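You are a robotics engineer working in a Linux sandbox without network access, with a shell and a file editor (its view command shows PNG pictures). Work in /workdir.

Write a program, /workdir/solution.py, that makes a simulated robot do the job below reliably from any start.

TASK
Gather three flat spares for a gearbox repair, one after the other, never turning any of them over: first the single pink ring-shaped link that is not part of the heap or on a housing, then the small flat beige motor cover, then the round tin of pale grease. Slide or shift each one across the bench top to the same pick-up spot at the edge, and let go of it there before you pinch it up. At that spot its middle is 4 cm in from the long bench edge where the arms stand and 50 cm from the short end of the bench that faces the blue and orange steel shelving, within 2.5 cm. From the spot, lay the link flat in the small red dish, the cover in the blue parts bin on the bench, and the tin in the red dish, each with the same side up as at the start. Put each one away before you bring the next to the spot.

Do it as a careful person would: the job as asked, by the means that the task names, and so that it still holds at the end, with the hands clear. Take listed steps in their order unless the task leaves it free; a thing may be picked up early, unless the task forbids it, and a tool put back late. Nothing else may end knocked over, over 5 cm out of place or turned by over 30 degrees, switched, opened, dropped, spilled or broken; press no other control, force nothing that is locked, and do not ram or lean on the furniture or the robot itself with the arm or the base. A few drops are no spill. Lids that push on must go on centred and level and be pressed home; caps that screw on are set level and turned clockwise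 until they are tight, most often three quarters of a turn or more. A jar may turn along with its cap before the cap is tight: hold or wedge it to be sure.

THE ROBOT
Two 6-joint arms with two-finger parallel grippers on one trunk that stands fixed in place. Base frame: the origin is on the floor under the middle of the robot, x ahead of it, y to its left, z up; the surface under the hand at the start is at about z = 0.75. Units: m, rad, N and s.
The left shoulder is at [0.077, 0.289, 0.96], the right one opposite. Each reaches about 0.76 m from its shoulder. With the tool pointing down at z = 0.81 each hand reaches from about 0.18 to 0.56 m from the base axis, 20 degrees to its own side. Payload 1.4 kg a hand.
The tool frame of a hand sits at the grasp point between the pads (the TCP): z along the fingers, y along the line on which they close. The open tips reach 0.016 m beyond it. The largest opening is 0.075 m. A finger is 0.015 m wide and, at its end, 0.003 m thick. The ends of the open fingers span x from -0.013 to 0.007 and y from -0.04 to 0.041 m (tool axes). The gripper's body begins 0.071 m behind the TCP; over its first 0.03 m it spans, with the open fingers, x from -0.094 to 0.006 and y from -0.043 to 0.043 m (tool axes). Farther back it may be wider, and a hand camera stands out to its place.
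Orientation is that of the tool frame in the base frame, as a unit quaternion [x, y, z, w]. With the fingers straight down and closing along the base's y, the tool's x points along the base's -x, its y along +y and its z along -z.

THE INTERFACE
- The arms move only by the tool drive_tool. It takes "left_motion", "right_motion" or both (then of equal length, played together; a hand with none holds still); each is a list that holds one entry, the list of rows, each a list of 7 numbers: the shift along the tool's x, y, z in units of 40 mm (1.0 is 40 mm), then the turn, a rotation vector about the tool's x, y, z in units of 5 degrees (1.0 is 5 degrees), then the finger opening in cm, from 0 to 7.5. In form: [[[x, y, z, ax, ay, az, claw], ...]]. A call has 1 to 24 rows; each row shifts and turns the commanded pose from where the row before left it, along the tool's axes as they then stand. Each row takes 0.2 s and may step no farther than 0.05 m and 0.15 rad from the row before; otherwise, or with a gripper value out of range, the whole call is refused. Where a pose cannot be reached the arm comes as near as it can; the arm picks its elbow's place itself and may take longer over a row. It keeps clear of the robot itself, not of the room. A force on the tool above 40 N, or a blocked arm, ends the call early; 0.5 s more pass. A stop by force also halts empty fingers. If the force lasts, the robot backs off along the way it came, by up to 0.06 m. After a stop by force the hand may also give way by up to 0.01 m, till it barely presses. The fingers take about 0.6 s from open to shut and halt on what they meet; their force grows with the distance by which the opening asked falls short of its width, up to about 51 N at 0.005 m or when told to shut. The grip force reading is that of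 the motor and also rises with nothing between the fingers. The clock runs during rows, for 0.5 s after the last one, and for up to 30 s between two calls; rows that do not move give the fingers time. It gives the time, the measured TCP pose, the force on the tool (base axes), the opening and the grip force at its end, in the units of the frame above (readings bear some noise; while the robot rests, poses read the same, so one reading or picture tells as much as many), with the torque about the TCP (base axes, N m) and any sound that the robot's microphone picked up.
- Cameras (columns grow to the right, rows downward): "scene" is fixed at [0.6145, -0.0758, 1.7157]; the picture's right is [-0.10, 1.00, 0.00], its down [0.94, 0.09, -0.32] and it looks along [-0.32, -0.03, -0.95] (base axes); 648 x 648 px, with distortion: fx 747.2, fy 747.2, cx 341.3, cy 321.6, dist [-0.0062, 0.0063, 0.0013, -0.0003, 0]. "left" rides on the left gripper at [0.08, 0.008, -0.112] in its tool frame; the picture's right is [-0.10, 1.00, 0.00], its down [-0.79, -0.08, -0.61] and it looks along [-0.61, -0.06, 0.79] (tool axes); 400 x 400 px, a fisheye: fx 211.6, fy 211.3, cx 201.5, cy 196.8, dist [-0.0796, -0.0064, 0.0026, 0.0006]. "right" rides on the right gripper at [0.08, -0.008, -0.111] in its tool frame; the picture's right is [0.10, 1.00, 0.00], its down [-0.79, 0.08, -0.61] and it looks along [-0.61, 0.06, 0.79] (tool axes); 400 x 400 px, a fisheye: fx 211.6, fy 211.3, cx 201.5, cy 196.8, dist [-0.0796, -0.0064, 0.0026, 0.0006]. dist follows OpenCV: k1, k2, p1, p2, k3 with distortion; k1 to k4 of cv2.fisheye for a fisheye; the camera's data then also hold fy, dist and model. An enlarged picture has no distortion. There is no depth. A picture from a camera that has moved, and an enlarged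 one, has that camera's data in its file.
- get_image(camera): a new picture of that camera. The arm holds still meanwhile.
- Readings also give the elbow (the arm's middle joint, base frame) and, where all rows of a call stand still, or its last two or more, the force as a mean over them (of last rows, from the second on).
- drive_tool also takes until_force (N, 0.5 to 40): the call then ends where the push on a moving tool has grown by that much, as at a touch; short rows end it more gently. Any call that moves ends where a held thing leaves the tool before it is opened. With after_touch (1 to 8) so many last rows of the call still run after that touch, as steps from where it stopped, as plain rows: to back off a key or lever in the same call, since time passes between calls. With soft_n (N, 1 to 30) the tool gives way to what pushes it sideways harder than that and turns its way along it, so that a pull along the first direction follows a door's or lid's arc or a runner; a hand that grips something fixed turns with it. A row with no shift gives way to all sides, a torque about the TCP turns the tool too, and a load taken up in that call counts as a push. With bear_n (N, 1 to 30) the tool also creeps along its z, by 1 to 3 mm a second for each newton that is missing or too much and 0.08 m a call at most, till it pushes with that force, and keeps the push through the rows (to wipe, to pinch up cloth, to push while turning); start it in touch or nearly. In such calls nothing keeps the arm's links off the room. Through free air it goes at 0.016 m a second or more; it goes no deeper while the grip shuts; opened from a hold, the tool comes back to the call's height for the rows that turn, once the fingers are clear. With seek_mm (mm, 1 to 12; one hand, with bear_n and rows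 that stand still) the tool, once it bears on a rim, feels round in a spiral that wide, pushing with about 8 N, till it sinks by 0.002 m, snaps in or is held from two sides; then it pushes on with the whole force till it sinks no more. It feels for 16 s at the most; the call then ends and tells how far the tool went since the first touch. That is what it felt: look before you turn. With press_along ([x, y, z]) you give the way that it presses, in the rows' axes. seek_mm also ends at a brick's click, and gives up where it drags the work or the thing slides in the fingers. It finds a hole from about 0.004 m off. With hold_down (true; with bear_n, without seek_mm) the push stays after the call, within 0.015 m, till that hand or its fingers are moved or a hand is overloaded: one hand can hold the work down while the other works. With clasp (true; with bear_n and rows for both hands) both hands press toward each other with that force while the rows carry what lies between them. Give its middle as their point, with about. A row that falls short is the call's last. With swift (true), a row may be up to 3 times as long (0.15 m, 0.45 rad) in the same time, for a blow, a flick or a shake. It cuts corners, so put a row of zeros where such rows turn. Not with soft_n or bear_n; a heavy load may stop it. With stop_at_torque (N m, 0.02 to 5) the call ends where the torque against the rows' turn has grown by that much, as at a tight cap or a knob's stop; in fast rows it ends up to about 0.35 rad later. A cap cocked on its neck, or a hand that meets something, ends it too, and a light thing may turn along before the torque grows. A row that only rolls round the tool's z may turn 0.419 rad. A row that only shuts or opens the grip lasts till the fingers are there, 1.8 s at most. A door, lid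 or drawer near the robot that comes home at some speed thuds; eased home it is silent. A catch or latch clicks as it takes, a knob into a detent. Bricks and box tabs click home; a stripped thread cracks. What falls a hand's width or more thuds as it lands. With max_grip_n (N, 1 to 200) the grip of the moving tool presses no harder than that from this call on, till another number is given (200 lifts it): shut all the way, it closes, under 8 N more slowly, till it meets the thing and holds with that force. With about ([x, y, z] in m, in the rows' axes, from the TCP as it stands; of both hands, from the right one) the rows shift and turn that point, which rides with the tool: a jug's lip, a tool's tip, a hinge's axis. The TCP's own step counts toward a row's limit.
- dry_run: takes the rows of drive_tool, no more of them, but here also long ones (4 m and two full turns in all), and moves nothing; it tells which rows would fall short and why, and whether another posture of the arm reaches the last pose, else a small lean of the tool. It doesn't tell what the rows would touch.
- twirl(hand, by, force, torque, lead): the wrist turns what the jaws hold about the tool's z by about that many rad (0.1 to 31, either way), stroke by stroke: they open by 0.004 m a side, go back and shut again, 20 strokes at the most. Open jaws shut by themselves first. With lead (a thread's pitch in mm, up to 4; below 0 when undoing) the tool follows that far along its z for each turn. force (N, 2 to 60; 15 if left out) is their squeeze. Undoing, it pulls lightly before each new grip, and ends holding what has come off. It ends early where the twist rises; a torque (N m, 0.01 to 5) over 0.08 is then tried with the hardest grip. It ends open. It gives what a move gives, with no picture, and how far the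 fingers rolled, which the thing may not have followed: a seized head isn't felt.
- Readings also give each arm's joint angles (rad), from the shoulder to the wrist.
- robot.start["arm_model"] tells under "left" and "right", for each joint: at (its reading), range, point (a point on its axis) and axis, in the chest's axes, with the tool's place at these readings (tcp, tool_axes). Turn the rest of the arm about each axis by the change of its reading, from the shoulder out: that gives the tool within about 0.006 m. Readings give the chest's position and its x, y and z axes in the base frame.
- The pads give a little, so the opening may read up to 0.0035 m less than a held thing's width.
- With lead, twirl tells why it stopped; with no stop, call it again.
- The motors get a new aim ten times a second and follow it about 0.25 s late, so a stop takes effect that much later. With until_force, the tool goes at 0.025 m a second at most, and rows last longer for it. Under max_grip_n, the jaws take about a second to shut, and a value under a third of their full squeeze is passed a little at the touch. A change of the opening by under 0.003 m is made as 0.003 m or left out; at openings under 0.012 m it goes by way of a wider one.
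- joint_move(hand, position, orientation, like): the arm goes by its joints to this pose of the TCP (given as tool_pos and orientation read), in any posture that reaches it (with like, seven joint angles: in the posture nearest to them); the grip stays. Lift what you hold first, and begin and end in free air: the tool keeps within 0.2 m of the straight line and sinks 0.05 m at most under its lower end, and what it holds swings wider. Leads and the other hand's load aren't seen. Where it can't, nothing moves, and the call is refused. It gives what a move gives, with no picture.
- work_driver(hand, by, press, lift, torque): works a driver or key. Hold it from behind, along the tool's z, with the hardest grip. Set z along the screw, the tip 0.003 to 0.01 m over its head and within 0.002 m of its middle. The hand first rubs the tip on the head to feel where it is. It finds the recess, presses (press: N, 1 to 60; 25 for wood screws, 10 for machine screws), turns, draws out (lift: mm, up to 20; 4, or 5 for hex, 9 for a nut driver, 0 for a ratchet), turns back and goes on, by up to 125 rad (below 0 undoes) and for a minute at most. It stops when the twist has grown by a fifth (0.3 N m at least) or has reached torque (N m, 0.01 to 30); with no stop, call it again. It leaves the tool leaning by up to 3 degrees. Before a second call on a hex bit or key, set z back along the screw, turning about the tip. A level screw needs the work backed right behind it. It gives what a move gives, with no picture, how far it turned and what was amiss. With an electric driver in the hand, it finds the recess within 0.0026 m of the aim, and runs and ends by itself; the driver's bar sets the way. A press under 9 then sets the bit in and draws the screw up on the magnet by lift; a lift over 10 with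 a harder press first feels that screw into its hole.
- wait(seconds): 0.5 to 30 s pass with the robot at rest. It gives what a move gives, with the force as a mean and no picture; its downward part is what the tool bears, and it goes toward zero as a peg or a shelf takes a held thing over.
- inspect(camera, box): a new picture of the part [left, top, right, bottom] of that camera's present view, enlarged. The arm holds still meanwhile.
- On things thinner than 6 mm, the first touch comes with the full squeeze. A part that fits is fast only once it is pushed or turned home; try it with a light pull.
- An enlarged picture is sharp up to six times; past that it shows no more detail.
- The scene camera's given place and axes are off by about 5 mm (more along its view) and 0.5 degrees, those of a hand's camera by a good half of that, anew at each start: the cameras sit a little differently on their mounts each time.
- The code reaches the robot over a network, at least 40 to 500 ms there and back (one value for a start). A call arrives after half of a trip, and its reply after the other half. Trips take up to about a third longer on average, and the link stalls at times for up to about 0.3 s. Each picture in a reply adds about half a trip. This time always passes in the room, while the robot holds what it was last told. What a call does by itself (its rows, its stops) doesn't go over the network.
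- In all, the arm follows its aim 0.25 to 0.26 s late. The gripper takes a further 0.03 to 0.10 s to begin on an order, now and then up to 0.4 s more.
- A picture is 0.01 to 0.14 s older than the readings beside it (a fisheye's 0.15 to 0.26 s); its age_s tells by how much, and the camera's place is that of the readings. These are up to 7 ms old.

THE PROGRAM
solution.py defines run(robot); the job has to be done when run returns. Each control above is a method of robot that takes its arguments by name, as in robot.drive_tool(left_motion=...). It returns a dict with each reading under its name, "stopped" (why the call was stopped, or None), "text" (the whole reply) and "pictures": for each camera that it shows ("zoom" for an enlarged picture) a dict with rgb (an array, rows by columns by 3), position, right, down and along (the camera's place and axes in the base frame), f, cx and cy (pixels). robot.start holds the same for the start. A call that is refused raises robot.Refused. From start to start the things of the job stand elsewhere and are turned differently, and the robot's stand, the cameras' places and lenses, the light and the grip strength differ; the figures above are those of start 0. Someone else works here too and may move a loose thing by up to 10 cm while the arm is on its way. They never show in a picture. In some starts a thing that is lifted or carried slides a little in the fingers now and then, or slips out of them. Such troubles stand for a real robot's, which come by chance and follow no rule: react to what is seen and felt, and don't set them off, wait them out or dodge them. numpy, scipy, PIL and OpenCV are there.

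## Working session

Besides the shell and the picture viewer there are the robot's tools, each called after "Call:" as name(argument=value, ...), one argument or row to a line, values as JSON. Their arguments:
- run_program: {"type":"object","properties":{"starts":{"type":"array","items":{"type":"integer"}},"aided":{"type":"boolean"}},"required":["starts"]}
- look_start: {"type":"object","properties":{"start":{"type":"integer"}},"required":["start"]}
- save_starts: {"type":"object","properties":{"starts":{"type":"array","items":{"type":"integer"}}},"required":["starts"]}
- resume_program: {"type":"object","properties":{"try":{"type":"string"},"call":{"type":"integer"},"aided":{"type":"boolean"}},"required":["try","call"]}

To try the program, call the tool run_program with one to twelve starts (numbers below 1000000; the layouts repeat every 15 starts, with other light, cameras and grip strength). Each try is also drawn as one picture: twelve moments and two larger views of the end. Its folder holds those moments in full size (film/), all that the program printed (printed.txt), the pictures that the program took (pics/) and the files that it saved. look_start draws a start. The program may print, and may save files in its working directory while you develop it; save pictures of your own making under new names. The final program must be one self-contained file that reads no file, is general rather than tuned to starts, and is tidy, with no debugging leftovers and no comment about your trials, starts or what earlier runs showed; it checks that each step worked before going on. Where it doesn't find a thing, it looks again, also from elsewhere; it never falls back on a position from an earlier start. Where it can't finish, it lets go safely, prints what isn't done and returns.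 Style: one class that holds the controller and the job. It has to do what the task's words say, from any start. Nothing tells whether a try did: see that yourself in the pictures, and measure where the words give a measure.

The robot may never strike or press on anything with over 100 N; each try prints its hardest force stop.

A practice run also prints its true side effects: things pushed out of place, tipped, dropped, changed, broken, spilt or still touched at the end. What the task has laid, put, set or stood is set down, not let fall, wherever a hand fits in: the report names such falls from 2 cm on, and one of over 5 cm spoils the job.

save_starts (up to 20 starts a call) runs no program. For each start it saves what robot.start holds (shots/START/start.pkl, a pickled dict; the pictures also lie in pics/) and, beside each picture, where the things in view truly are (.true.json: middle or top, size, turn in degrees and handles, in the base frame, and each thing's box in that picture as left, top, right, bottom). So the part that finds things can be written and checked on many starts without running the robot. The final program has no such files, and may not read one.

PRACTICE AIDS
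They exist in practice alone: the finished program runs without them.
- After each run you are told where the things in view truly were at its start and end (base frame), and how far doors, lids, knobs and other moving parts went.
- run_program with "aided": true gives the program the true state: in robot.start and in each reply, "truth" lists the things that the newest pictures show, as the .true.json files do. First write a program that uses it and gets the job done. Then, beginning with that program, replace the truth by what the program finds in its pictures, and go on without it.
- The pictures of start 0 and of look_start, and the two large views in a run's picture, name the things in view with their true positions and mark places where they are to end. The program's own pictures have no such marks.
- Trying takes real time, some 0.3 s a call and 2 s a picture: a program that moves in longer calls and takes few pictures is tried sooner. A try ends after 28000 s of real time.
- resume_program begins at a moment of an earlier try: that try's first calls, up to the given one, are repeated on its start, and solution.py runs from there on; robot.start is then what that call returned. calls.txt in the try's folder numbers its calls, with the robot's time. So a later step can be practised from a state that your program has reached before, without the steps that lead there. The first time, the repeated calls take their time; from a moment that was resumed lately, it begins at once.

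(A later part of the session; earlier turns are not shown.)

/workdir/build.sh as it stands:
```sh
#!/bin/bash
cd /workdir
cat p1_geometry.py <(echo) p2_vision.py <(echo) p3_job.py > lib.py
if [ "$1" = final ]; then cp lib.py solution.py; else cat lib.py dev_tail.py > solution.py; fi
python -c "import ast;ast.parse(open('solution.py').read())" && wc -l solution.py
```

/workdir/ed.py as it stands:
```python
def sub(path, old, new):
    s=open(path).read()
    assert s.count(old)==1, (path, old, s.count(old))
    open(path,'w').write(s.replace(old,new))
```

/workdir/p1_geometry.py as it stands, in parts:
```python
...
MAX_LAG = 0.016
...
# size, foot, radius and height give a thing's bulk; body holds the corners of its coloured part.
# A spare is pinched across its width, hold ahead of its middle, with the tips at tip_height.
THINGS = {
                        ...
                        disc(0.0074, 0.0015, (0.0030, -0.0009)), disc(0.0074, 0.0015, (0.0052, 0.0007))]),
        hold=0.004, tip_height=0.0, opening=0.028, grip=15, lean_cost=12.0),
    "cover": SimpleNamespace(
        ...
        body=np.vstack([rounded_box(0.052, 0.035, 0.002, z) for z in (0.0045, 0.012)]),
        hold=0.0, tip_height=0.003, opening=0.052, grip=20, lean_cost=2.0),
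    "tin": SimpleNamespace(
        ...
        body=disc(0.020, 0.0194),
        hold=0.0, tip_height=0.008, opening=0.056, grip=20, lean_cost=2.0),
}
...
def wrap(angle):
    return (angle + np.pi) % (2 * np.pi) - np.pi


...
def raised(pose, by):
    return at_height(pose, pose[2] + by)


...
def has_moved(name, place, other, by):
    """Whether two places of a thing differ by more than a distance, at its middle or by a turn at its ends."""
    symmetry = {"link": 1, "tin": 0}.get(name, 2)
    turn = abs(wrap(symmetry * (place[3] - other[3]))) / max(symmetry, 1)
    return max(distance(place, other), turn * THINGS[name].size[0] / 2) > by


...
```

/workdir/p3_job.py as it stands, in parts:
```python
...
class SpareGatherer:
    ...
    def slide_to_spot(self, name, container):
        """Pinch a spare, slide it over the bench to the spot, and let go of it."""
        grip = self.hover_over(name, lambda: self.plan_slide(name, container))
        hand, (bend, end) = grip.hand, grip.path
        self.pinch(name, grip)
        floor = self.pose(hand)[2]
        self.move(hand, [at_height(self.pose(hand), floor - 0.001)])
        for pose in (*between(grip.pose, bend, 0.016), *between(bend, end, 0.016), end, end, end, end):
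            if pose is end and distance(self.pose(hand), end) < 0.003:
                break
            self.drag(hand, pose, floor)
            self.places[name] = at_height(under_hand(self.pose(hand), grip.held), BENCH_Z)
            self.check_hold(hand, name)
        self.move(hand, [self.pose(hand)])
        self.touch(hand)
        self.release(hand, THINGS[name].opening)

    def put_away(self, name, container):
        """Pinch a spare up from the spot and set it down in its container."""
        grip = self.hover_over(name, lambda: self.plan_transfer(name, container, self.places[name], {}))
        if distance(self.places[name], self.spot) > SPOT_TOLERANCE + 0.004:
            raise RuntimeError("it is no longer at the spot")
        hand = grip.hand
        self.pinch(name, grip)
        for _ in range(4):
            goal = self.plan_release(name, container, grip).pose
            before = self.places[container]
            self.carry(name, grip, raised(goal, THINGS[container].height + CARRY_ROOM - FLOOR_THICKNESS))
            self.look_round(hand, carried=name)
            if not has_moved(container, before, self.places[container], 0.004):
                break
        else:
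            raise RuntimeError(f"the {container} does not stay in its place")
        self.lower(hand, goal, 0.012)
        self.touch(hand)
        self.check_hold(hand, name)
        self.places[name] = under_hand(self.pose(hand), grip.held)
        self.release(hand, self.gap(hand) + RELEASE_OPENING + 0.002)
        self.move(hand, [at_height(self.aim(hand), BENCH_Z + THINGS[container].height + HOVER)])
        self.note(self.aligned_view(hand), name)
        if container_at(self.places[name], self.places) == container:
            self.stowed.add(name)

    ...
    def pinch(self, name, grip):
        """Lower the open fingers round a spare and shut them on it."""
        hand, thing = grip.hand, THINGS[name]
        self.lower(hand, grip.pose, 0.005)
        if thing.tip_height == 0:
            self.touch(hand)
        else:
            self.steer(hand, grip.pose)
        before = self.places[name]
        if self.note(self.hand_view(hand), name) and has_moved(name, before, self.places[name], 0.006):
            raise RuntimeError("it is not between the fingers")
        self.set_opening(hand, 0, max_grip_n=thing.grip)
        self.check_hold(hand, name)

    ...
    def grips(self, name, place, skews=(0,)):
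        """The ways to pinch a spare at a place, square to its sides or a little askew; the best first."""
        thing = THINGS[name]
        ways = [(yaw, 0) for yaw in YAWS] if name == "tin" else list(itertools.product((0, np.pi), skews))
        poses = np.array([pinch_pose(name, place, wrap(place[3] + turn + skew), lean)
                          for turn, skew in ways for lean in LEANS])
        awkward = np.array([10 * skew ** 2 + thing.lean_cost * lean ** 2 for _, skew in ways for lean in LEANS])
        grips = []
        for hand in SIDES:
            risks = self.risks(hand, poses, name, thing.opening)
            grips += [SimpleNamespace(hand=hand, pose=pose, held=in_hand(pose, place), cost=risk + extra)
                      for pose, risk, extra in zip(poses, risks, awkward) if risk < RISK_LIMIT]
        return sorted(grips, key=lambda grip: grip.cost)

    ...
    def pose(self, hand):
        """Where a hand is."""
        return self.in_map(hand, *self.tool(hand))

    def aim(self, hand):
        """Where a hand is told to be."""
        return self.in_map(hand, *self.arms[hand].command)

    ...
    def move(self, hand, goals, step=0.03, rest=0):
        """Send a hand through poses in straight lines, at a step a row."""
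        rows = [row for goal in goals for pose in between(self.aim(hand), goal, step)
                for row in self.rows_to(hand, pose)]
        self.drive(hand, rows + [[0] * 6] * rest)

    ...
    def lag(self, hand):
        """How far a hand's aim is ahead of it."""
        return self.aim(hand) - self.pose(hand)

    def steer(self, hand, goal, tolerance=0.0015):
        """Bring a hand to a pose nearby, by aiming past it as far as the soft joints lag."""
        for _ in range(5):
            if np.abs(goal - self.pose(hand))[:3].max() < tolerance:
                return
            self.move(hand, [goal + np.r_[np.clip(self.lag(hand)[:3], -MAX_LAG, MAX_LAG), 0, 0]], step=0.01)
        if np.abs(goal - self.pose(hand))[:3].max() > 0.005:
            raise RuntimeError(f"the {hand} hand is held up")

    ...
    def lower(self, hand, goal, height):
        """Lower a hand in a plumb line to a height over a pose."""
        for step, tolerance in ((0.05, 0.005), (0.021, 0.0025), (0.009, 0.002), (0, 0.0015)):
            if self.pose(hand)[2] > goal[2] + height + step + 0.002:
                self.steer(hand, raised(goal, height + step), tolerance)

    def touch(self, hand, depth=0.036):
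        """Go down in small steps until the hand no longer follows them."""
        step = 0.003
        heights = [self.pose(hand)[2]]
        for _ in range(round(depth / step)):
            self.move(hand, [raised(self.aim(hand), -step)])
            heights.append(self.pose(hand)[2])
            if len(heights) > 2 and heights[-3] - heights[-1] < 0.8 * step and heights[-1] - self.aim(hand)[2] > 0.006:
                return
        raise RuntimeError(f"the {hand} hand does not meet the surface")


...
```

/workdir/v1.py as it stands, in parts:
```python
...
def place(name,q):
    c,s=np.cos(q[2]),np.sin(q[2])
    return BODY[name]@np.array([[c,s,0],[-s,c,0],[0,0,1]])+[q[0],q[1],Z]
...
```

```bash
cd /workdir && python - <<'EOF'
from ed import sub
sub('p1_geometry.py','''# A spare is pinched across its width, hold ahead of its middle, with the tips at tip_height.''',
'''# A spare is pinched across its width, turned by twist, hold ahead of its middle, with the tips at tip_height.''')
sub('p1_geometry.py','hold=0.004, tip_height=0.0,','twist=0.25, hold=0.004, tip_height=0.0,')
sub('p1_geometry.py','hold=0.0, tip_height=0.003,','twist=0.0, hold=0.0, tip_height=0.003,')
sub('p1_geometry.py','hold=0.0, tip_height=0.008,','twist=0.0, hold=0.0, tip_height=0.008,')
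sub('p3_job.py','''wrap(place[3] + turn + skew), lean)''','''wrap(place[3] + place[4] * thing.twist + turn + skew), lean)''')
sub('p3_job.py','''-MAX_LAG, MAX_LAG), 0, 0]], step=0.01)''','''-MAX_LAG, MAX_LAG), 0, 0]], step=0.004)''')
sub('p3_job.py','''    def touch(self, hand, depth=0.036):
        """Go down in small steps until the hand no longer follows them."""
        step = 0.003
        heights = [self.pose(hand)[2]]
        for _ in range(round(depth / step)):
            self.move(hand, [raised(self.aim(hand), -step)])
            heights.append(self.pose(hand)[2])
            if len(heights) > 2 and heights[-3] - heights[-1] < 0.8 * step and heights[-1] - self.aim(hand)[2] > 0.006:
                return
''','''    def touch(self, hand, floor=0.0, depth=0.036):
        """Go down in small steps until the hand has not followed two of them, or one at the floor's height."""
        step = 0.003
        heights = [np.inf, self.pose(hand)[2]]
        for _ in range(round(depth / step)):
            self.move(hand, [raised(self.aim(hand), -step)], step=0.002)
            heights.append(self.pose(hand)[2])
            steps = 1 if heights[-1] < floor + step else 2
            if heights[-1 - steps] - heights[-1] < 0.4 * step * steps and self.lag(hand)[2] < -0.005:
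                return
''')
sub('p3_job.py','''        self.lower(hand, goal, 0.012)
        self.touch(hand)
''','''        self.lower(hand, goal, 0.012)
        self.touch(hand, goal[2])
''')
sub('p3_job.py','''        self.move(hand, [self.pose(hand)])
        self.touch(hand)
''','''        self.move(hand, [raised(self.pose(hand), -0.003)])
        self.touch(hand, floor)
''')
sub('p3_job.py','has_moved(name, before, self.places[name], 0.006):\n            raise RuntimeError("it is not between','has_moved(name, before, self.places[name], 0.009):\n            raise RuntimeError("it is not between')
EOF
./build.sh dev; python t_plan.py 0 15 | cut -c1-200
```

```text
1221 solution.py
0 spot [ 0.3 -0.1] {'dish': '[484 13 74 57]', 'bin': '[555 -252 183 57]'}
   link  r [416 -74 110 0] r17 [358 -85 110 0] [300 -96 110 0] c4.4 2.7s | l [300 -96 -70 17] [470 -4 -16 17] c4.1 room 5.9 st 0.90 at -21,4
   cover r [291 -13 28 -10] r24 [296 -56 43 -10] [300 -100 58 -10] c0.5 0.4s | r [300 -100 58 6] [521 -254 3 6] c0.1 room 21.4 st 0.90 at 34,0
   tin   l [350 65 -125 0] r50 [325 -17 -125 0] [300 -100 -125 0] c2.7 1.9s | r [300 -100 85 28] [488 25 14 28] c2.5 room 5.6 st 0.87 at 13,0
1 spot [ 0.3  -0.05] {'dish': '[488 -8 -75 57]', 'bin': '[535 -210 191 57]'}
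   link  r [448 -77 120 6] r4 [349 -179 120 6] [299 -46 120 6] c8.4 5.7s | l [299 -46 -60 17] [474 10 30 17] c4.7 room 5.0 st 0.92 at -21,-4
   cover l [390 -49 -35 12] r20 [345 -50 -50 12] [300 -50 -65 12] c0.4 0.5s | r [300 -50 115 0] [494 -218 11 0] c0.0 room 21.4 st 0.91 at 42,0
   tin   l [322 156 37 0] r50 [311 53 37 0] [300 -50 37 0] c2.9 1.6s | l [300 -50 -143 22] [491 -20 -15 22] c2.7 room 5.0 st 0.91 at 13,-0
2 spot [ 0.35 -0.05] {'dish': '[535 91 3 57]', 'bin': '[606 -209 91 57]'}
   link  r [469 -76 -23 17] r17 [411 -62 15 17] [353 -48 52 17] c5.5 1.5s | l [353 -48 -128 12] [514 98 -87 12] c3.7 room 5.9 st 0.92 at -21,4
   cover l [383 10 37 0] r33 [366 -20 37 0] [350 -50 37 0] c0.4 0.4s | r [350 -50 37 17] [580 -243 1 17] c0.4 room 12.5 st 0.92 at -34,27
   tin   l [385 112 -117 0] r50 [368 31 -117 0] [350 -50 -117 0] c2.6 0.9s | l [350 -50 -132 22] [548 92 -57 22] c2.7 room 5.0 st 0.91 at 13,0
3 spot [ 0.25 -0.1 ] {'dish': '[426 -50 170 57]', 'bin': '[484 -285 16 57]'}
   link  r [314 -163 120 0] r50 [282 -133 105 0] [249 -104 90 0] c3.3 3.9s | r [249 -104 90 0] [445 -62 80 0] c3.1 room 5.9 st 0.90 at -21,4
   cover r [257 21 -39 -20] r10 [254 -39 -54 -20] [250 -100 -54 -20] c1.6 0.5s | r [250 -100 -54 -20] [435 -299 16 -20] c0.5 room 14.6 st 0.94 at -51,0
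   tin   r [289 94 -46 -20] r37 [261 80 -46 -20] [250 -100 -46 -20] c4.9 2.0s | r [250 -100 74 0] [416 -47 65 0] c4.2 room 3.8 st 0.89 at 11,-1
4 spot [ 0.25 -0.05] {'dish': '[427 19 58 57]', 'bin': '[508 -190 85 57]'}
   link  r [358 -143 31 17] r15 [304 -99 61 17] [249 -54 91 17] c5.0 4.3s | r [249 -54 91 0] [409 6 -32 0] c3.2 room 5.9 st 0.90 at -21,4
   cover r [266 13 40 -20] r11 [258 -19 55 -20] [250 -50 70 -20] c1.1 0.5s | r [250 -50 70 -10] [504 -232 85 -10] c0.2 room 16.3 st 0.89 at -42,0
   tin   r [316 84 132 -10] r50 [283 17 102 -10] [250 -50 72 -10] c4.4 2.5s | r [250 -50 72 -10] [434 27 148 -10] c3.9 room 3.8 st 0.89 at 11,-1
5 spot [0.25 0.  ] {'dish': '[450 75 62 57]', 'bin': '[564 -122 202 57]'}
   link  r [371 -57 106 0] r45 [310 -30 99 0] [249 -4 91 0] c3.8 3.1s | l [249 -4 -89 12] [467 89 -28 12] c3.6 room 5.9 st 0.84 at 21,-4
   cover l [232 78 -60 -20] r27 [265 45 -75 -20] [250 0 -90 -20] c5.8 0.4s | r [250 0 90 12] [525 -138 22 12] c0.8 room 20.5 st 0.91 at 42,-0
   tin   l [314 101 -73 -10] r31 [282 50 -73 -10] [250 0 -73 -10] c4.3 1.6s | l [250 0 -73 0] [444 66 -13 0] c4.1 room 3.8 st 0.92 at -11,1
6 spot [0.35 0.  ] {'dish': '[555 71 -179 57]', 'bin': '[637 -109 190 57]'}
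   link  l [480 55 -6 22] r9 [417 26 -6 22] [353 -2 -6 22] c9.0 1.3s | l [353 -2 -17 22] [534 71 -74 22] c5.8 room 4.2 st 0.92 at 21,-4
   cover l [391 71 20 0] r50 [370 36 28 0] [350 0 35 0] c2.7 0.3s | r [350 0 35 22] [581 -132 10 22] c2.6 room 5.2 st 0.92 at 59,13
   tin   l [419 226 50 0] r50 [384 113 50 0] [350 0 50 0] c3.1 0.7s | l [350 0 -130 28] [568 71 -59 28] c2.9 room 4.9 st 0.92 at -13,0
7 spot [ 0.3  -0.05] {'dish': '[494 77 21 57]', 'bin': '[615 -157 187 57]'}
   link  l [432 -5 0 6] r13 [366 -26 -30 6] [299 -46 -60 6] c4.2 2.2s | l [299 -46 -60 6] [472 77 -69 6] c3.2 room 5.9 st 0.90 at -21,4
   cover l [340 55 -74 0] r50 [320 2 -74 0] [300 -50 -74 0] c0.5 0.3s | r [300 -50 106 17] [565 -163 7 17] c0.3 room 14.6 st 0.92 at 51,-0
   tin   l [334 164 -125 0] r50 [317 57 -125 0] [300 -50 -125 0] c2.9 1.3s | l [300 -50 -140 22] [506 82 -39 22] c2.7 room 5.0 st 0.83 at 13,0
8 spot [ 0.25 -0.05] {'dish': '[455 132 29 57]', 'bin': '[511 -140 6 57]'}
   link  r [371 -95 115 -20] r12 [310 -74 100 -20] [249 -54 85 -20] c5.7 2.5s | l [249 -54 -95 12] [477 135 -61 12] c3.6 room 5.9 st 0.82 at 21,-4
   cover r [265 83 77 0] r50 [258 16 77 0] [250 -50 77 0] c1.3 0.7s | r [250 -50 77 0] [477 -144 6 0] c0.6 room 21.4 st 0.92 at -34,0
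   tin   l [312 195 43 -20] r50 [281 72 43 -20] [250 -50 43 -20] c4.6 1.5s | l [250 -50 -77 -10] [445 128 -61 -10] c3.9 room 3.2 st 0.93 at -11,1
9 spot [0.3 0. ] {'dish': '[493 95 114 57]', 'bin': '[603 -123 -16 57]'}
   link  l [454 2 -133 0] r33 [379 2 -133 0] [304 1 -133 0] c4.1 2.7s | l [304 1 -144 12] [494 73 24 12] c3.6 room 5.9 st 0.90 at -21,4
   cover l [403 184 -85 6] r29 [352 92 -85 6] [300 0 -85 6] c1.9 0.3s | r [300 0 95 17] [551 -122 -16 17] c1.6 room 7.9 st 0.93 at -51,-13
   tin   l [396 282 -102 0] r50 [348 141 -102 0] [300 0 -102 0] c2.8 1.4s | l [300 0 -102 28] [488 107 54 28] c2.5 room 5.6 st 0.86 at 13,-0
10 spot [ 0.25 -0.1 ] {'dish': '[471 -60 -33 57]', 'bin': '[509 -246 10 57]'}
   link  r [347 -169 -18 17] r13 [348 -69 35 17] [251 -96 87 17] c5.7 2.9s | r [251 -96 87 12] [458 -42 57 12] c3.6 room 5.9 st 0.87 at -21,4
   cover r [262 37 87 -10] r8 [256 -31 79 -10] [250 -100 72 -10] c1.4 0.4s | r [250 -100 72 -10] [459 -255 10 -10] c0.2 room 14.6 st 0.92 at -51,-0
   tin   r [325 59 -45 -20] r25 [288 -20 -45 -20] [250 -100 -45 -20] c4.8 1.8s | r [250 -100 90 22] [482 -67 27 22] c4.1 room 5.0 st 0.80 at 13,0
11 spot [ 0.3 -0.1] {'dish': '[505 48 -85 57]', 'bin': '[594 -228 165 57]'}
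   link  r [439 -118 48 0] r20 [365 -135 48 0] [297 -102 48 0] c4.5 1.9s | l [297 -102 -132 17] [512 69 5 17] c4.1 room 5.9 st 0.90 at -21,4
   cover r [412 -50 125 0] r43 [356 -75 125 0] [300 -100 125 0] c0.3 0.4s | r [300 -100 125 12] [553 -217 -15 12] c0.2 room 20.5 st 0.92 at 42,0
   tin   l [390 170 39 0] r50 [345 35 39 0] [300 -100 39 0] c3.0 1.1s | l [300 -100 -141 22] [506 35 -25 22] c2.7 room 5.0 st 0.87 at 13,0
12 spot [ 0.25 -0.05] {'dish': '[437 15 -114 57]', 'bin': '[508 -232 260 57]'}
   link  r [368 -93 -17 12] r14 [308 -73 88 12] [249 -54 88 12] c4.6 4.0s | r [249 -54 88 0] [421 -0 -24 0] c3.1 room 5.9 st 0.92 at 21,-4
   cover r [256 61 7 -20] r26 [276 -40 52 -20] [250 -50 52 -20] c1.1 0.7s | r [250 -50 52 -20] [501 -274 80 -20] c0.4 room 15.3 st 0.91 at 42,-0
   tin   l [248 144 53 -20] r50 [249 47 46 -20] [250 -50 38 -20] c5.7 1.9s | r [250 -50 68 -10] [443 22 141 -10] c4.9 room 1.6 st 0.92 at -9,3
13 spot [ 0.3  -0.05] {'dish': '[487 82 94 57]', 'bin': '[555 -238 268 57]'}
   link  r [450 -122 121 0] r27 [375 -88 114 0] [301 -54 106 0] c4.2 2.0s | l [301 -54 -63 12] [494 103 4 12] c3.6 room 5.9 st 0.88 at 21,-4
   cover l [344 58 -20 0] r22 [322 4 -35 0] [300 -50 -50 0] c0.4 0.5s | r [300 -50 130 12] [542 -238 -2 12] c0.2 room 18.4 st 0.89 at -0,-13
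   tin   l [329 127 -111 0] r50 [314 38 -111 0] [300 -50 -111 0] c2.9 1.1s | l [300 -50 -141 22] [488 69 -26 22] c2.7 room 5.0 st 0.81 at -13,0
14 spot [ 0.25 -0.05] {'dish': '[433 63 -98 57]', 'bin': '[606 -186 -87 57]'}
   link  r [386 -165 104 0] r50 [319 -106 97 0] [251 -46 89 0] c3.5 3.0s | l [251 -46 -91 0] [422 44 -8 0] c3.1 room 5.9 st 0.90 at 21,-4
   cover r [305 11 8 -10] r27 [277 -20 46 -10] [250 -50 83 -10] c3.5 0.3s | r [250 -50 83 17] [581 -221 3 17] c2.7 room 12.5 st 0.93 at 34,-27
   tin   l [323 121 -74 -10] r27 [286 35 -74 -10] [250 -50 -74 -10] c4.5 1.4s | l [250 -50 -74 0] [436 73 -8 0] c4.2 room 3.8 st 0.90 at -11,1
```

Call:
run_program(
  starts=[1,2,3,4,5,6,7],
  aided=true,
)

```text
start 1: the program ran to its end; ended at 329 s after 233 calls; force stops 0; side effects: none; picture: runs/012_start1/film.png
truly, at the start (base frame, m): crank link middle [0.449, -0.081, 0.752], turned 90.0 degrees; bare bench strip top [0.395, 0.3, 0.75], turned 90.0 degrees; reject dish top [0.488, -0.008, 0.754], turned -75.0 degrees; motor cover middle [0.39, -0.049, 0.756], turned -35.0 degrees; pin bin top [0.535, -0.21, 0.754], turned 101.0 degrees; grease tin middle [0.322, 0.156, 0.76], turned 158.0 degrees; pin bin middle [0.535, -0.21, 0.787], turned 101.0 degrees; reject dish middle [0.488, -0.008, 0.762], turned -75.0 degrees
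truly, at the end (base frame, m): crank link middle [0.493, 0.019, 0.756], turned -12.0 degrees; bare bench strip top [0.395, 0.3, 0.75], turned 90.0 degrees; reject dish top [0.492, -0.006, 0.754], turned -73.0 degrees; motor cover middle [0.493, -0.221, 0.76], turned 11.0 degrees; pin bin top [0.535, -0.21, 0.754], turned 101.0 degrees; grease tin middle [0.498, -0.019, 0.764], turned 67.0 degrees; bare housing middle [0.611, 0.446, 0.761], turned 81.0 degrees; pin bin middle [0.535, -0.21, 0.787], turned 101.0 degrees
truly, parts that move: count key slides from 0 (shut) to 2 (open) mm: -0 at the start, -0 to -0 on the way, -0 at the end; zero key slides from 0 (shut) to 2 (open) mm: -0 at the start, -0 to -0 on the way, -0 at the end; contact arm turns from -4 (shut) to 100 (open) degrees: 100 at the start, 100 to 100 on the way, 100 at the end
The link lies in the dish.
The cover lies in the bin.
The tin lies in the dish.

start 2: the program ran to its end; ended at 393 s after 290 calls; force stops 0; side effects: none; picture: runs/012_start2/film.png
truly, at the start (base frame, m): crank link middle [0.466, -0.074, 0.752], turned -53.0 degrees; bare bench strip top [0.445, 0.3, 0.75], turned 90.0 degrees; reject dish top [0.535, 0.091, 0.754], turned 3.0 degrees; motor cover middle [0.383, 0.01, 0.756], turned -143.0 degrees; pin bin top [0.606, -0.209, 0.754], turned 1.0 degrees; grease tin middle [0.385, 0.112, 0.76], turned -42.0 degrees; reject dish middle [0.535, 0.091, 0.762], turned 3.0 degrees; pin bin middle [0.606, -0.209, 0.787], turned 1.0 degrees
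truly, at the end (base frame, m): crank link middle [0.51, 0.093, 0.756], turned 65.0 degrees; bare bench strip top [0.445, 0.3, 0.75], turned 90.0 degrees; reject dish top [0.535, 0.091, 0.754], turned 3.0 degrees; motor cover middle [0.579, -0.211, 0.76], turned -178.0 degrees; pin bin top [0.606, -0.209, 0.754], turned 1.0 degrees; grease tin middle [0.385, 0.112, 0.76], turned -42.0 degrees
truly, parts that move: count key slides from 0 (shut) to 2 (open) mm: -0 at the start, -0 to -0 on the way, -0 at the end; zero key slides from 0 (shut) to 2 (open) mm: -0 at the start, -0 to -0 on the way, -0 at the end; contact arm turns from -4 (shut) to 100 (open) degrees: 100 at the start, 100 to 100 on the way, 100 at the end
Trouble with the cover: it is no longer at the spot.
Trouble with the cover: it is no longer at the spot.
Trouble with the cover: it is no longer at the spot.
Trouble with the cover: it is no longer at the spot.
Trouble with the cover: it is no longer at the spot.
Trouble with the cover: it is no longer at the spot.
Trouble with the cover: it is no longer at the spot.
Trouble with the cover: it is no longer at the spot.
Trouble with the cover: it is no longer at the spot.
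Trouble with the cover: it is no longer at the spot.
Cannot go on: the cover did not get into the bin.
The link lies in the dish.
The cover lies in the bin.
The tin is NOT put away in the dish.

start 3: the program ran to its end; ended at 273 s after 118 calls; force stops 0; side effects: none; picture: runs/012_start3/film.png
truly, at the start (base frame, m): crank link middle [0.313, -0.159, 0.752], turned -90.0 degrees; bare bench strip top [0.345, 0.25, 0.75], turned 90.0 degrees; reject dish top [0.426, -0.05, 0.754], turned 170.0 degrees; motor cover middle [0.257, 0.021, 0.756], turned -39.0 degrees; pin bin top [0.484, -0.285, 0.754], turned -74.0 degrees; grease tin middle [0.289, 0.094, 0.76], turned -31.0 degrees; pin bin middle [0.484, -0.285, 0.787], turned -74.0 degrees; reject dish middle [0.426, -0.05, 0.762], turned 170.0 degrees; rubber stamp middle [0.65, -0.37, 0.789], turned -180.0 degrees; marker pen middle [0.61, -0.02, 0.759], turned 102.0 degrees; ink pad middle [0.575, -0.475, 0.758], turned 90.0 degrees
truly, at the end (base frame, m): crank link middle [0.313, -0.159, 0.752], turned -90.0 degrees; bare bench strip top [0.345, 0.25, 0.75], turned 90.0 degrees; reject dish top [0.426, -0.05, 0.754], turned 170.0 degrees; motor cover middle [0.257, 0.021, 0.756], turned -39.0 degrees; pin bin top [0.484, -0.285, 0.754], turned -74.0 degrees; grease tin middle [0.289, 0.094, 0.76], turned -31.0 degrees; pin bin middle [0.484, -0.285, 0.787], turned -74.0 degrees; ink pad middle [0.575, -0.475, 0.758], turned 90.0 degrees; bare housing middle [0.561, 0.396, 0.761], turned 81.0 degrees
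Trouble with the link: the hand's camera does not see it.
Trouble with the link: the hand's camera does not see it.
Trouble with the link: the hand's camera does not see it.
Trouble with the link: the hand's camera does not see it.
Trouble with the link: the hand's camera does not see it.
Trouble with the link: the hand's camera does not see it.
Trouble with the link: the hand's camera does not see it.
Trouble with the link: the hand's camera does not see it.
Trouble with the link: the hand's camera does not see it.
Trouble with the link: the hand's camera does not see it.
Trouble with the link: the hand's camera does not see it.
Trouble with the link: the hand's camera does not see it.
Cannot go on: the link did not get into the dish.
The link is NOT put away in the dish.
The cover is NOT put away in the bin.
The tin is NOT put away in the dish.

start 4: the program ran to its end; ended at 325 s after 222 calls; force stops 0; side effects: none; picture: runs/012_start4/film.png
truly, at the start (base frame, m): crank link middle [0.362, -0.142, 0.752], turned -179.0 degrees; bare bench strip top [0.345, 0.3, 0.75], turned 90.0 degrees; reject dish top [0.427, 0.019, 0.754], turned 58.0 degrees; motor cover middle [0.266, 0.013, 0.756], turned 40.0 degrees; pin bin top [0.508, -0.19, 0.754], turned -5.0 degrees; grease tin middle [0.316, 0.084, 0.76], turned 87.0 degrees; reject dish middle [0.427, 0.019, 0.762], turned 58.0 degrees; pin bin middle [0.508, -0.19, 0.787], turned -5.0 degrees; marker pen middle [0.61, 0.03, 0.759], turned 102.0 degrees; rubber stamp middle [0.65, -0.32, 0.789], turned -180.0 degrees; ink pad middle [0.575, -0.425, 0.758], turned 90.0 degrees
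truly, at the end (base frame, m): crank link middle [0.413, 0.002, 0.756], turned 118.0 degrees; bare bench strip top [0.345, 0.3, 0.75], turned 90.0 degrees; reject dish top [0.427, 0.019, 0.754], turned 58.0 degrees; motor cover middle [0.266, 0.013, 0.756], turned 40.0 degrees; pin bin top [0.508, -0.19, 0.754], turned -5.0 degrees; grease tin middle [0.316, 0.084, 0.76], turned 87.0 degrees; bare housing middle [0.561, 0.446, 0.761], turned 81.0 degrees; ink pad middle [0.575, -0.425, 0.758], turned 90.0 degrees; screw tray middle [0.615, 0.575, 0.758], turned 93.0 degrees
truly, parts that move: count key slides from 0 (shut) to 2 (open) mm: -0 at the start, -0 to -0 on the way, -0 at the end
Trouble with the cover: the right hand is held up.
Trouble with the cover: the right hand is held up.
Trouble with the cover: the right hand is held up.
Trouble with the cover: the right hand is held up.
Trouble with the cover: the right hand is held up.
Trouble with the cover: the right hand is held up.
Trouble with the cover: the right hand is held up.
Trouble with the cover: the right hand is held up.
Trouble with the cover: the right hand is held up.
Trouble with the cover: the right hand is held up.
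Trouble with the cover: the right hand is held up.
Trouble with the cover: the right hand is held up.
Cannot go on: the cover did not get into the bin.
The link lies in the dish.
The cover is NOT put away in the bin.
The tin is NOT put away in the dish.

start 5: the program ran to its end; ended at 257 s after 201 calls; force stops 0; side effects: none; picture: runs/012_start5/film.png
truly, at the start (base frame, m): crank link middle [0.371, -0.053, 0.752], turned -104.0 degrees; bare bench strip top [0.345, 0.35, 0.75], turned 90.0 degrees; reject dish top [0.45, 0.075, 0.754], turned 62.0 degrees; motor cover middle [0.232, 0.078, 0.756], turned -60.0 degrees; pin bin top [0.564, -0.122, 0.754], turned 112.0 degrees; grease tin middle [0.314, 0.101, 0.76], turned -28.0 degrees; reject dish middle [0.45, 0.075, 0.762], turned 62.0 degrees; marker pen middle [0.61, 0.08, 0.759], turned 102.0 degrees; pin bin middle [0.564, -0.122, 0.787], turned 112.0 degrees
truly, at the end (base frame, m): crank link middle [0.474, 0.094, 0.756], turned -55.0 degrees; bare bench strip top [0.345, 0.35, 0.75], turned 90.0 degrees; reject dish top [0.452, 0.077, 0.754], turned 62.0 degrees; motor cover middle [0.529, -0.127, 0.76], turned -158.0 degrees; pin bin top [0.565, -0.124, 0.754], turned 113.0 degrees; grease tin middle [0.449, 0.068, 0.764], turned 39.0 degrees; bare housing middle [0.561, 0.496, 0.761], turned 81.0 degrees; ink pad middle [0.575, -0.375, 0.758], turned 90.0 degrees
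truly, parts that move: count key slides from 0 (shut) to 2 (open) mm: -0 at the start, -0 to -0 on the way, -0 at the end; zero key slides from 0 (shut) to 2 (open) mm: -0 at the start, -0 to -0 on the way, -0 at the end; contact arm turns from -4 (shut) to 100 (open) degrees: 100 at the start, 100 to 100 on the way, 100 at the end
The link lies in the dish.
The cover lies in the bin.
The tin lies in the dish.

start 6: the program ran to its end; ended at 336 s after 264 calls; force stops 0; side effects: none; picture: runs/012_start6/film.png
truly, at the start (base frame, m): crank link middle [0.477, 0.056, 0.752], turned -47.0 degrees; bare bench strip top [0.445, 0.35, 0.75], turned 90.0 degrees; reject dish top [0.555, 0.071, 0.754], turned -179.0 degrees; motor cover middle [0.391, 0.071, 0.756], turned 20.0 degrees; pin bin top [0.637, -0.109, 0.754], turned 100.0 degrees; grease tin middle [0.419, 0.226, 0.76], turned -131.0 degrees; reject dish middle [0.555, 0.071, 0.762], turned -179.0 degrees; pin bin middle [0.637, -0.109, 0.787], turned 100.0 degrees
truly, at the end (base frame, m): crank link middle [0.535, 0.07, 0.756], turned -87.0 degrees; bare bench strip top [0.445, 0.35, 0.75], turned 90.0 degrees; reject dish top [0.557, 0.07, 0.754], turned -179.0 degrees; motor cover middle [0.581, -0.134, 0.76], turned 10.0 degrees; pin bin top [0.637, -0.109, 0.754], turned 100.0 degrees; grease tin middle [0.571, 0.072, 0.764], turned -68.0 degrees
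truly, parts that move: count key slides from 0 (shut) to 2 (open) mm: -0 at the start, -0 to -0 on the way, -0 at the end; zero key slides from 0 (shut) to 2 (open) mm: -0 at the start, -0 to -0 on the way, -0 at the end; contact arm turns from -4 (shut) to 100 (open) degrees: 100 at the start, 100 to 100 on the way, 100 at the end
Trouble with the link: it is no longer at the spot.
The link lies in the dish.
The cover lies in the bin.
The tin lies in the dish.

start 7: the program ran to its end; ended at 341 s after 238 calls; force stops 0; side effects: none; picture: runs/012_start7/film.png
truly, at the start (base frame, m): crank link middle [0.436, -0.006, 0.752], turned 150.0 degrees; bare bench strip top [0.395, 0.3, 0.75], turned 90.0 degrees; reject dish top [0.494, 0.077, 0.754], turned 21.0 degrees; motor cover middle [0.34, 0.055, 0.756], turned -74.0 degrees; pin bin top [0.615, -0.157, 0.754], turned 97.0 degrees; grease tin middle [0.334, 0.164, 0.76], turned 25.0 degrees; reject dish middle [0.494, 0.077, 0.762], turned 21.0 degrees; pin bin middle [0.615, -0.157, 0.787], turned 97.0 degrees
truly, at the end (base frame, m): crank link middle [0.474, 0.071, 0.756], turned 83.0 degrees; bare bench strip top [0.395, 0.3, 0.75], turned 90.0 degrees; reject dish top [0.499, 0.074, 0.754], turned 20.0 degrees; motor cover middle [0.576, -0.164, 0.76], turned -173.0 degrees; pin bin top [0.615, -0.157, 0.754], turned 97.0 degrees; grease tin middle [0.506, 0.075, 0.764], turned 42.0 degrees; bare housing middle [0.611, 0.446, 0.761], turned 81.0 degrees
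truly, parts that move: count key slides from 0 (shut) to 2 (open) mm: -0 at the start, -0 to -0 on the way, -0 at the end; zero key slides from 0 (shut) to 2 (open) mm: -0 at the start, -0 to -0 on the way, -0 at the end; contact arm turns from -4 (shut) to 100 (open) degrees: 100 at the start, 100 to 100 on the way, 100 at the end
The link lies in the dish.
The cover lies in the bin.
The tin lies in the dish.
```

```bash
cd /workdir; echo START2; grep -v -e '^     fit' -e 'corner' runs/012_start2/dev.txt | cut -c1-260 | awk '/== put_away cover/{f=1} f' | awk '/== release/{g=1} g' | sed -n 1,40p
```

```text
START2
== release right
    285 t383 r n1 [566.7 -211.8 759.5 2 17] lag [-1.9 -0.5 0.9] g36.0/17 F [-8 -2 -2]   |cover [578.0 -211.0 761.0] y-178 t2
    286 t386 r n2 [567.1 -213.1 759.6 1 17] lag [-1.6 -1.9 1.0] g45.0/0 F [0 1 0]   |cover [579.0 -211.0 760.0] y-178 t0
    287 t387 r n5 [562.8 -212.3 783.1 2 15] lag [-5.8 -1.1 -15.5] g45.0/0 F [ 2  0 -2]  
    288 t388 r n3 [566.2 -211.7 849.2 2 16] lag [-2.4 -0.5 -10.8] g45.0/0 F [-3 -1 -2]  
    289 get_image right 
   align right n=3 shift [-12.6 -7.1 -1.5] turn [-1.3  2.   0.5] (0.3s)
   note cover False  cands  (0.1s)
== withdraw
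    290 t392 r n16 [252.1 -448.0 985.4 -0 -0] lag [2.1 2.0 0.4] g74.9/0 F [2 0 0]  
```

```bash
cd /workdir && echo START3; grep -v -e 'corner' runs/012_start3/dev.txt | cut -c1-220 | sed -n 1,60p
```

```text
START3
start  |link [313.0 -159.0 752.0] y-90 t0 |spot [250.0 -100.0] |cover [257.0 21.0 756.0] y-39 t0 |tin [289.0 94.0 760.0] y-31 t0 |bin [484.0 -285.0 787.0] y-74 t0 |dish [426.0 -50.0 762.0] y170 t0
== withdraw
    1 t4 l n16 [248.8 451.0 984.3 0 0] lag [-1.2 1.0 -0.7] g75.0/0 F [-2 -2 -2]  
    2 t7 r n11 [250.3 -450.8 982.5 -0 -0] lag [0.3 -0.8 -2.5] g75.0/0 F [-1  2 -2]  
    3 get_image scene 
    4 inspect scene [411, 173, 589, 351] 
   note dish True [434.5 -39.9 750.0 171 1] d[8.5 10.1] cands 0.98/0.98 (0.1s)
    5 inspect scene [361, 246, 647, 531] 
   note bin True [482.1 -302.8 750.0 107 1] d[-1.9 -17.8] cands 0.96/0.96 (0.1s)
    6 inspect scene [428, 340, 530, 442] 
   note link True [320.6 -150.5 750.0 -74 1] d[7.6 8.5] cands 0.96/0.96 (0.1s)
    7 inspect scene [286, 228, 418, 360] 
   note cover True [266.0 30.1 750.0 141 1] d[9.0 9.1] cands 0.96/0.96 (0.1s)
    8 inspect scene [282, 175, 396, 288] 
   note tin True [297.2 103.0 750.0 53 1] d[8.2 9.0] cands 0.99/0.99 (0.0s)
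   survey dish[434.5 -39.9 750.0 171 1] d[8.5 10.1] bin[482.1 -302.8 750.0 107 1] d[-1.9 -17.8] link[320.6 -150.5 750.0 -74 1] d[7.6 8.5] cover[266.0 30.1 750.0 141 1] d[9.0 9.1] tin[297.2 103.0 750.0 53 1] d[8.2 9.0] (1
== calibrate left
    9 t11 l n7 [289.6 330.9 933.5 0 0] lag [-0.4 0.9 3.5] g75.0/0 F [0 0 2]  
    10 get_image left 
    11 inspect left [129, 96, 273, 239] 
    12 get_image left 
     fit [6.9 11.4 12.1] [-0.3  1.7  1.2] {'dish': (76, 0.3), 'bin': (76, 4.3), 'cover': (71, 0.1), 'tin': (67, 0.1)}
     fit [6.8 11.8 7.5] [-0.9  1.7  1.4] {'dish': (76, 0.4), 'cover': (71, 0.2), 'tin': (67, 0.1)}
   align left n=3 shift [6.8 11.8 7.5] turn [-0.9  1.7  1.4] (0.2s)
    13 t15 l n8 [307.6 181.3 912.0 -17 -0] lag [-2.4 1.3 2.0] g75.0/0 F [-4  2 -1]  
    14 get_image left 
     fit [6.0 6.1 -22.3] [-2.3  1.6  0. ] {'dish': (53, 0.2), 'bin': (67, 0.6), 'link': (10, 40.0), 'cover': (68, 0.3), 'tin': (73, 0.7)}
     fit [6.0 6.0 -22.3] [-2.3  1.6  0. ] {'dish': (53, 0.2), 'bin': (67, 0.5), 'cover': (68, 0.3), 'tin': (73, 0.7)}
   align left n=4 shift [12.7 17.8 -14.8] turn [-3.2  3.3  1.3] (0.3s)
== calibrate right
    15 t18 l n12 [249.1 449.7 982.9 0 -0] lag [-0.9 -0.3 -2.1] g75.0/0 F [-2 -3 -3]  
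    16 t20 r n7 [292.0 -329.9 933.7 0 1] lag [2.0 0.1 3.7] g75.0/0 F [0 0 1]  
    17 get_image right 
    18 inspect right [128, 95, 272, 239] 
    19 get_image right 
     fit [8.5 11.3 8.5] [-0.4 -0.5 -0.5] {'dish': (72, 0.4), 'bin': (77, 13.3), 'link': (22, 0.4), 'cover': (56, 0.2), 'tin': (65, 0.1)}
     fit [8.5 11.5 6.5] [-0.2 -0.7 -0.4] {'dish': (72, 0.3), 'link': (22, 0.4), 'cover': (56, 0.2), 'tin': (65, 0.1)}
   align right n=4 shift [8.5 11.5 6.5] turn [-0.2 -0.7 -0.4] (0.3s)
    20 t24 r n7 [307.9 -179.6 910.4 18 -0] lag [-2.1 0.4 0.4] g75.0/0 F [-4 -2 -1]  
    21 get_image right 
     fit [-7.8 10.9 20.9] [-5.4  0.5 -1.9] {'dish': (70, 0.9), 'bin': (79, 0.9), 'link': (25, 0.8), 'cover': (74, 0.8), 'tin': (61, 0.5)}
   align right n=5 shift [0.6 22.4 27.5] turn [-5.6 -0.2 -2.3] (0.2s)
   prepare spot [259.7 -99.6 750.0] edge [220.6 218.1] mounts [4.0 4.1 0.6] [2.7 -0.3 -0.2] spot err [1.4 -8.4] (2.9s)
== withdraw
    22 t28 r n12 [250.4 -451.1 984.6 -0 0] lag [0.4 -1.1 -0.4] g75.0/0 F [-3  2 -2]  
== locate link dish
    23 get_image scene 
   survey dish[434.5 -39.9 750.0 171 1] d[8.5 10.1] bin[482.1 -302.8 750.0 107 1] d[-1.9 -17.8] link[320.6 -150.5 750.0 -74 1] d[7.6 8.5] cover[266.0 30.1 750.0 141 1] d[9.0 9.1] tin[297.2 103.0 750.0 53 1] d[8.2 9.0] (0
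== slide_to_spot link dish
   plan_slide right [321.8 -154.4 750.0 121 0] cost 3.3 path [290.3 -129.0 750.0 106 0] [258.8 -103.5 750.0 91 0] (3.3s)
    24 t37 r n24 [319.3 -156.8 855.9 120 0] lag [-2.4 -2.4 70.9] g28.5/0 F [ 1 -1  0]  
    25 t38 r n4 [323.8 -152.9 786.8 120 -0] lag [2.0 1.4 1.8] g28.5/0 F [0 1 2]  
    26 get_image scene 
   survey dish[434.5 -39.9 750.0 171 1] d[8.5 10.1] bin[482.1 -302.8 750.0 107 1] d[-1.9 -17.8] link?[320.6 -150.5 750.0 -74 1] d[7.6 8.5] cover[266.0 30.1 750.0 141 1] d[9.0 9.1] tin[297.2 103.0 750.0 53 1] d[8.2 9.0] (
    27 get_image right 
     fit [9.1 -22.9 -12.0] [2.3 1.7 3. ] {'dish': (78, 0.4), 'bin': (72, 0.2)}
   align right n=0 shift [0.6 22.4 27.5] turn [-5.6 -0.2 -2.3] (0.2s)
   note link False  cands 0.67/0.67 (0.2s)
  !! hover_over the hand's camera does not see it
  !! slide_to_spot the hand's camera does not see it
```

```bash
cd /workdir && echo START4; grep -v -e 'corner' runs/012_start4/dev.txt | cut -c1-220 | awk '/== slide_to_spot cover/{f=1} f' | sed -n 1,26p
```

```text
START4
== slide_to_spot cover bin
   plan_slide right [257.4 4.6 754.9 39 -20] cost 1.5 path [249.0 -28.7 754.9 54 -20] [240.5 -62.0 754.9 69 -20] (0.4s)
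    92 t121 r n20 [256.6 -16.3 862.9 38 -18] lag [-0.8 -20.9 73.0] g53.7/0 F [-3 -4 -1]  
    93 get_image scene 
   survey dish?[418.3 9.9 750.0 57 1] d[-8.7 -9.1] bin[498.7 -200.3 750.0 85 1] d[-9.3 -10.3] link?[406.1 -5.6 754.0 134 1] d[-6.9 -7.6] cover[257.4 4.6 750.0 39 1] d[-8.6 -8.4] tin[308.0 75.6 750.0 60 1] d[-8.0 -8.4] (0
    94 get_image right 
     fit [-2.4 4.5 0.0] [-1.1 -0.6  0. ] {'bin': (71, 0.1), 'cover': (76, 0.3), 'tin': (63, 0.1), 'edge': (57, 0.1)}
   align right n=4 shift [-8.2 -7.9 -1.8] turn [-1.4 -0.8 -2.5] (0.1s)
   note cover True [257.2 4.6 750.0 39 1] d[-8.8 -8.4] cands 0.95/0.95 (0.1s)
   hover_over right [257.2 4.6 754.9 39 -20] cost 1.5 (1.0s)
== pinch cover
    95 t123 r n4 [254.0 -8.6 862.7 38 -19] lag [-4.0 -29.2 68.8] g53.7/0 F [-4 -4  0]  
    96 t124 r n1 [256.1 -7.7 861.7 37 -18] lag [-5.1 -28.3 67.8] g53.7/0 F [-5 -6  0]  
    97 t124 r n1 [256.1 -7.6 861.7 37 -18] lag [-6.1 -28.2 67.8] g53.7/0 F [-4 -4  0]  
    98 t125 r n1 [258.4 -7.4 861.4 37 -18] lag [-4.9 -28.0 67.5] g53.7/0 F [ -8 -10  -1]  
    99 t126 r n1 [258.5 -7.1 861.7 37 -18] lag [-3.5 -27.7 67.8] g53.7/0 F [3 5 0]  
  !! pinch the right hand is held up
  !! slide_to_spot the right hand is held up
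== withdraw
    100 t127 r n4 [258.5 -7.2 861.5 37 -18] lag [-3.5 -27.8 6.5] g53.7/0 F [0 0 1]  
    101 t131 r n19 [226.8 -480.9 980.4 -2 1] lag [-23.2 -30.9 -4.6] g74.5/0 F [-3  3 -2]  
== locate cover bin
    102 get_image scene 
   survey dish[418.3 9.9 750.0 57 1] d[-8.7 -9.1] bin[498.7 -200.3 750.0 85 1] d[-9.3 -10.3] link[406.1 -5.6 754.0 134 1] d[-6.9 -7.6] cover[257.2 4.6 750.0 39 1] d[-8.8 -8.4] tin[308.0 75.6 750.0 60 1] d[-8.0 -8.4] (0.4
== slide_to_spot cover bin
   plan_slide right [257.2 4.6 754.9 39 -20] cost 1.1 path [248.8 -28.7 754.9 54 -20] [240.5 -62.0 754.9 69 -20] (0.4s)
```

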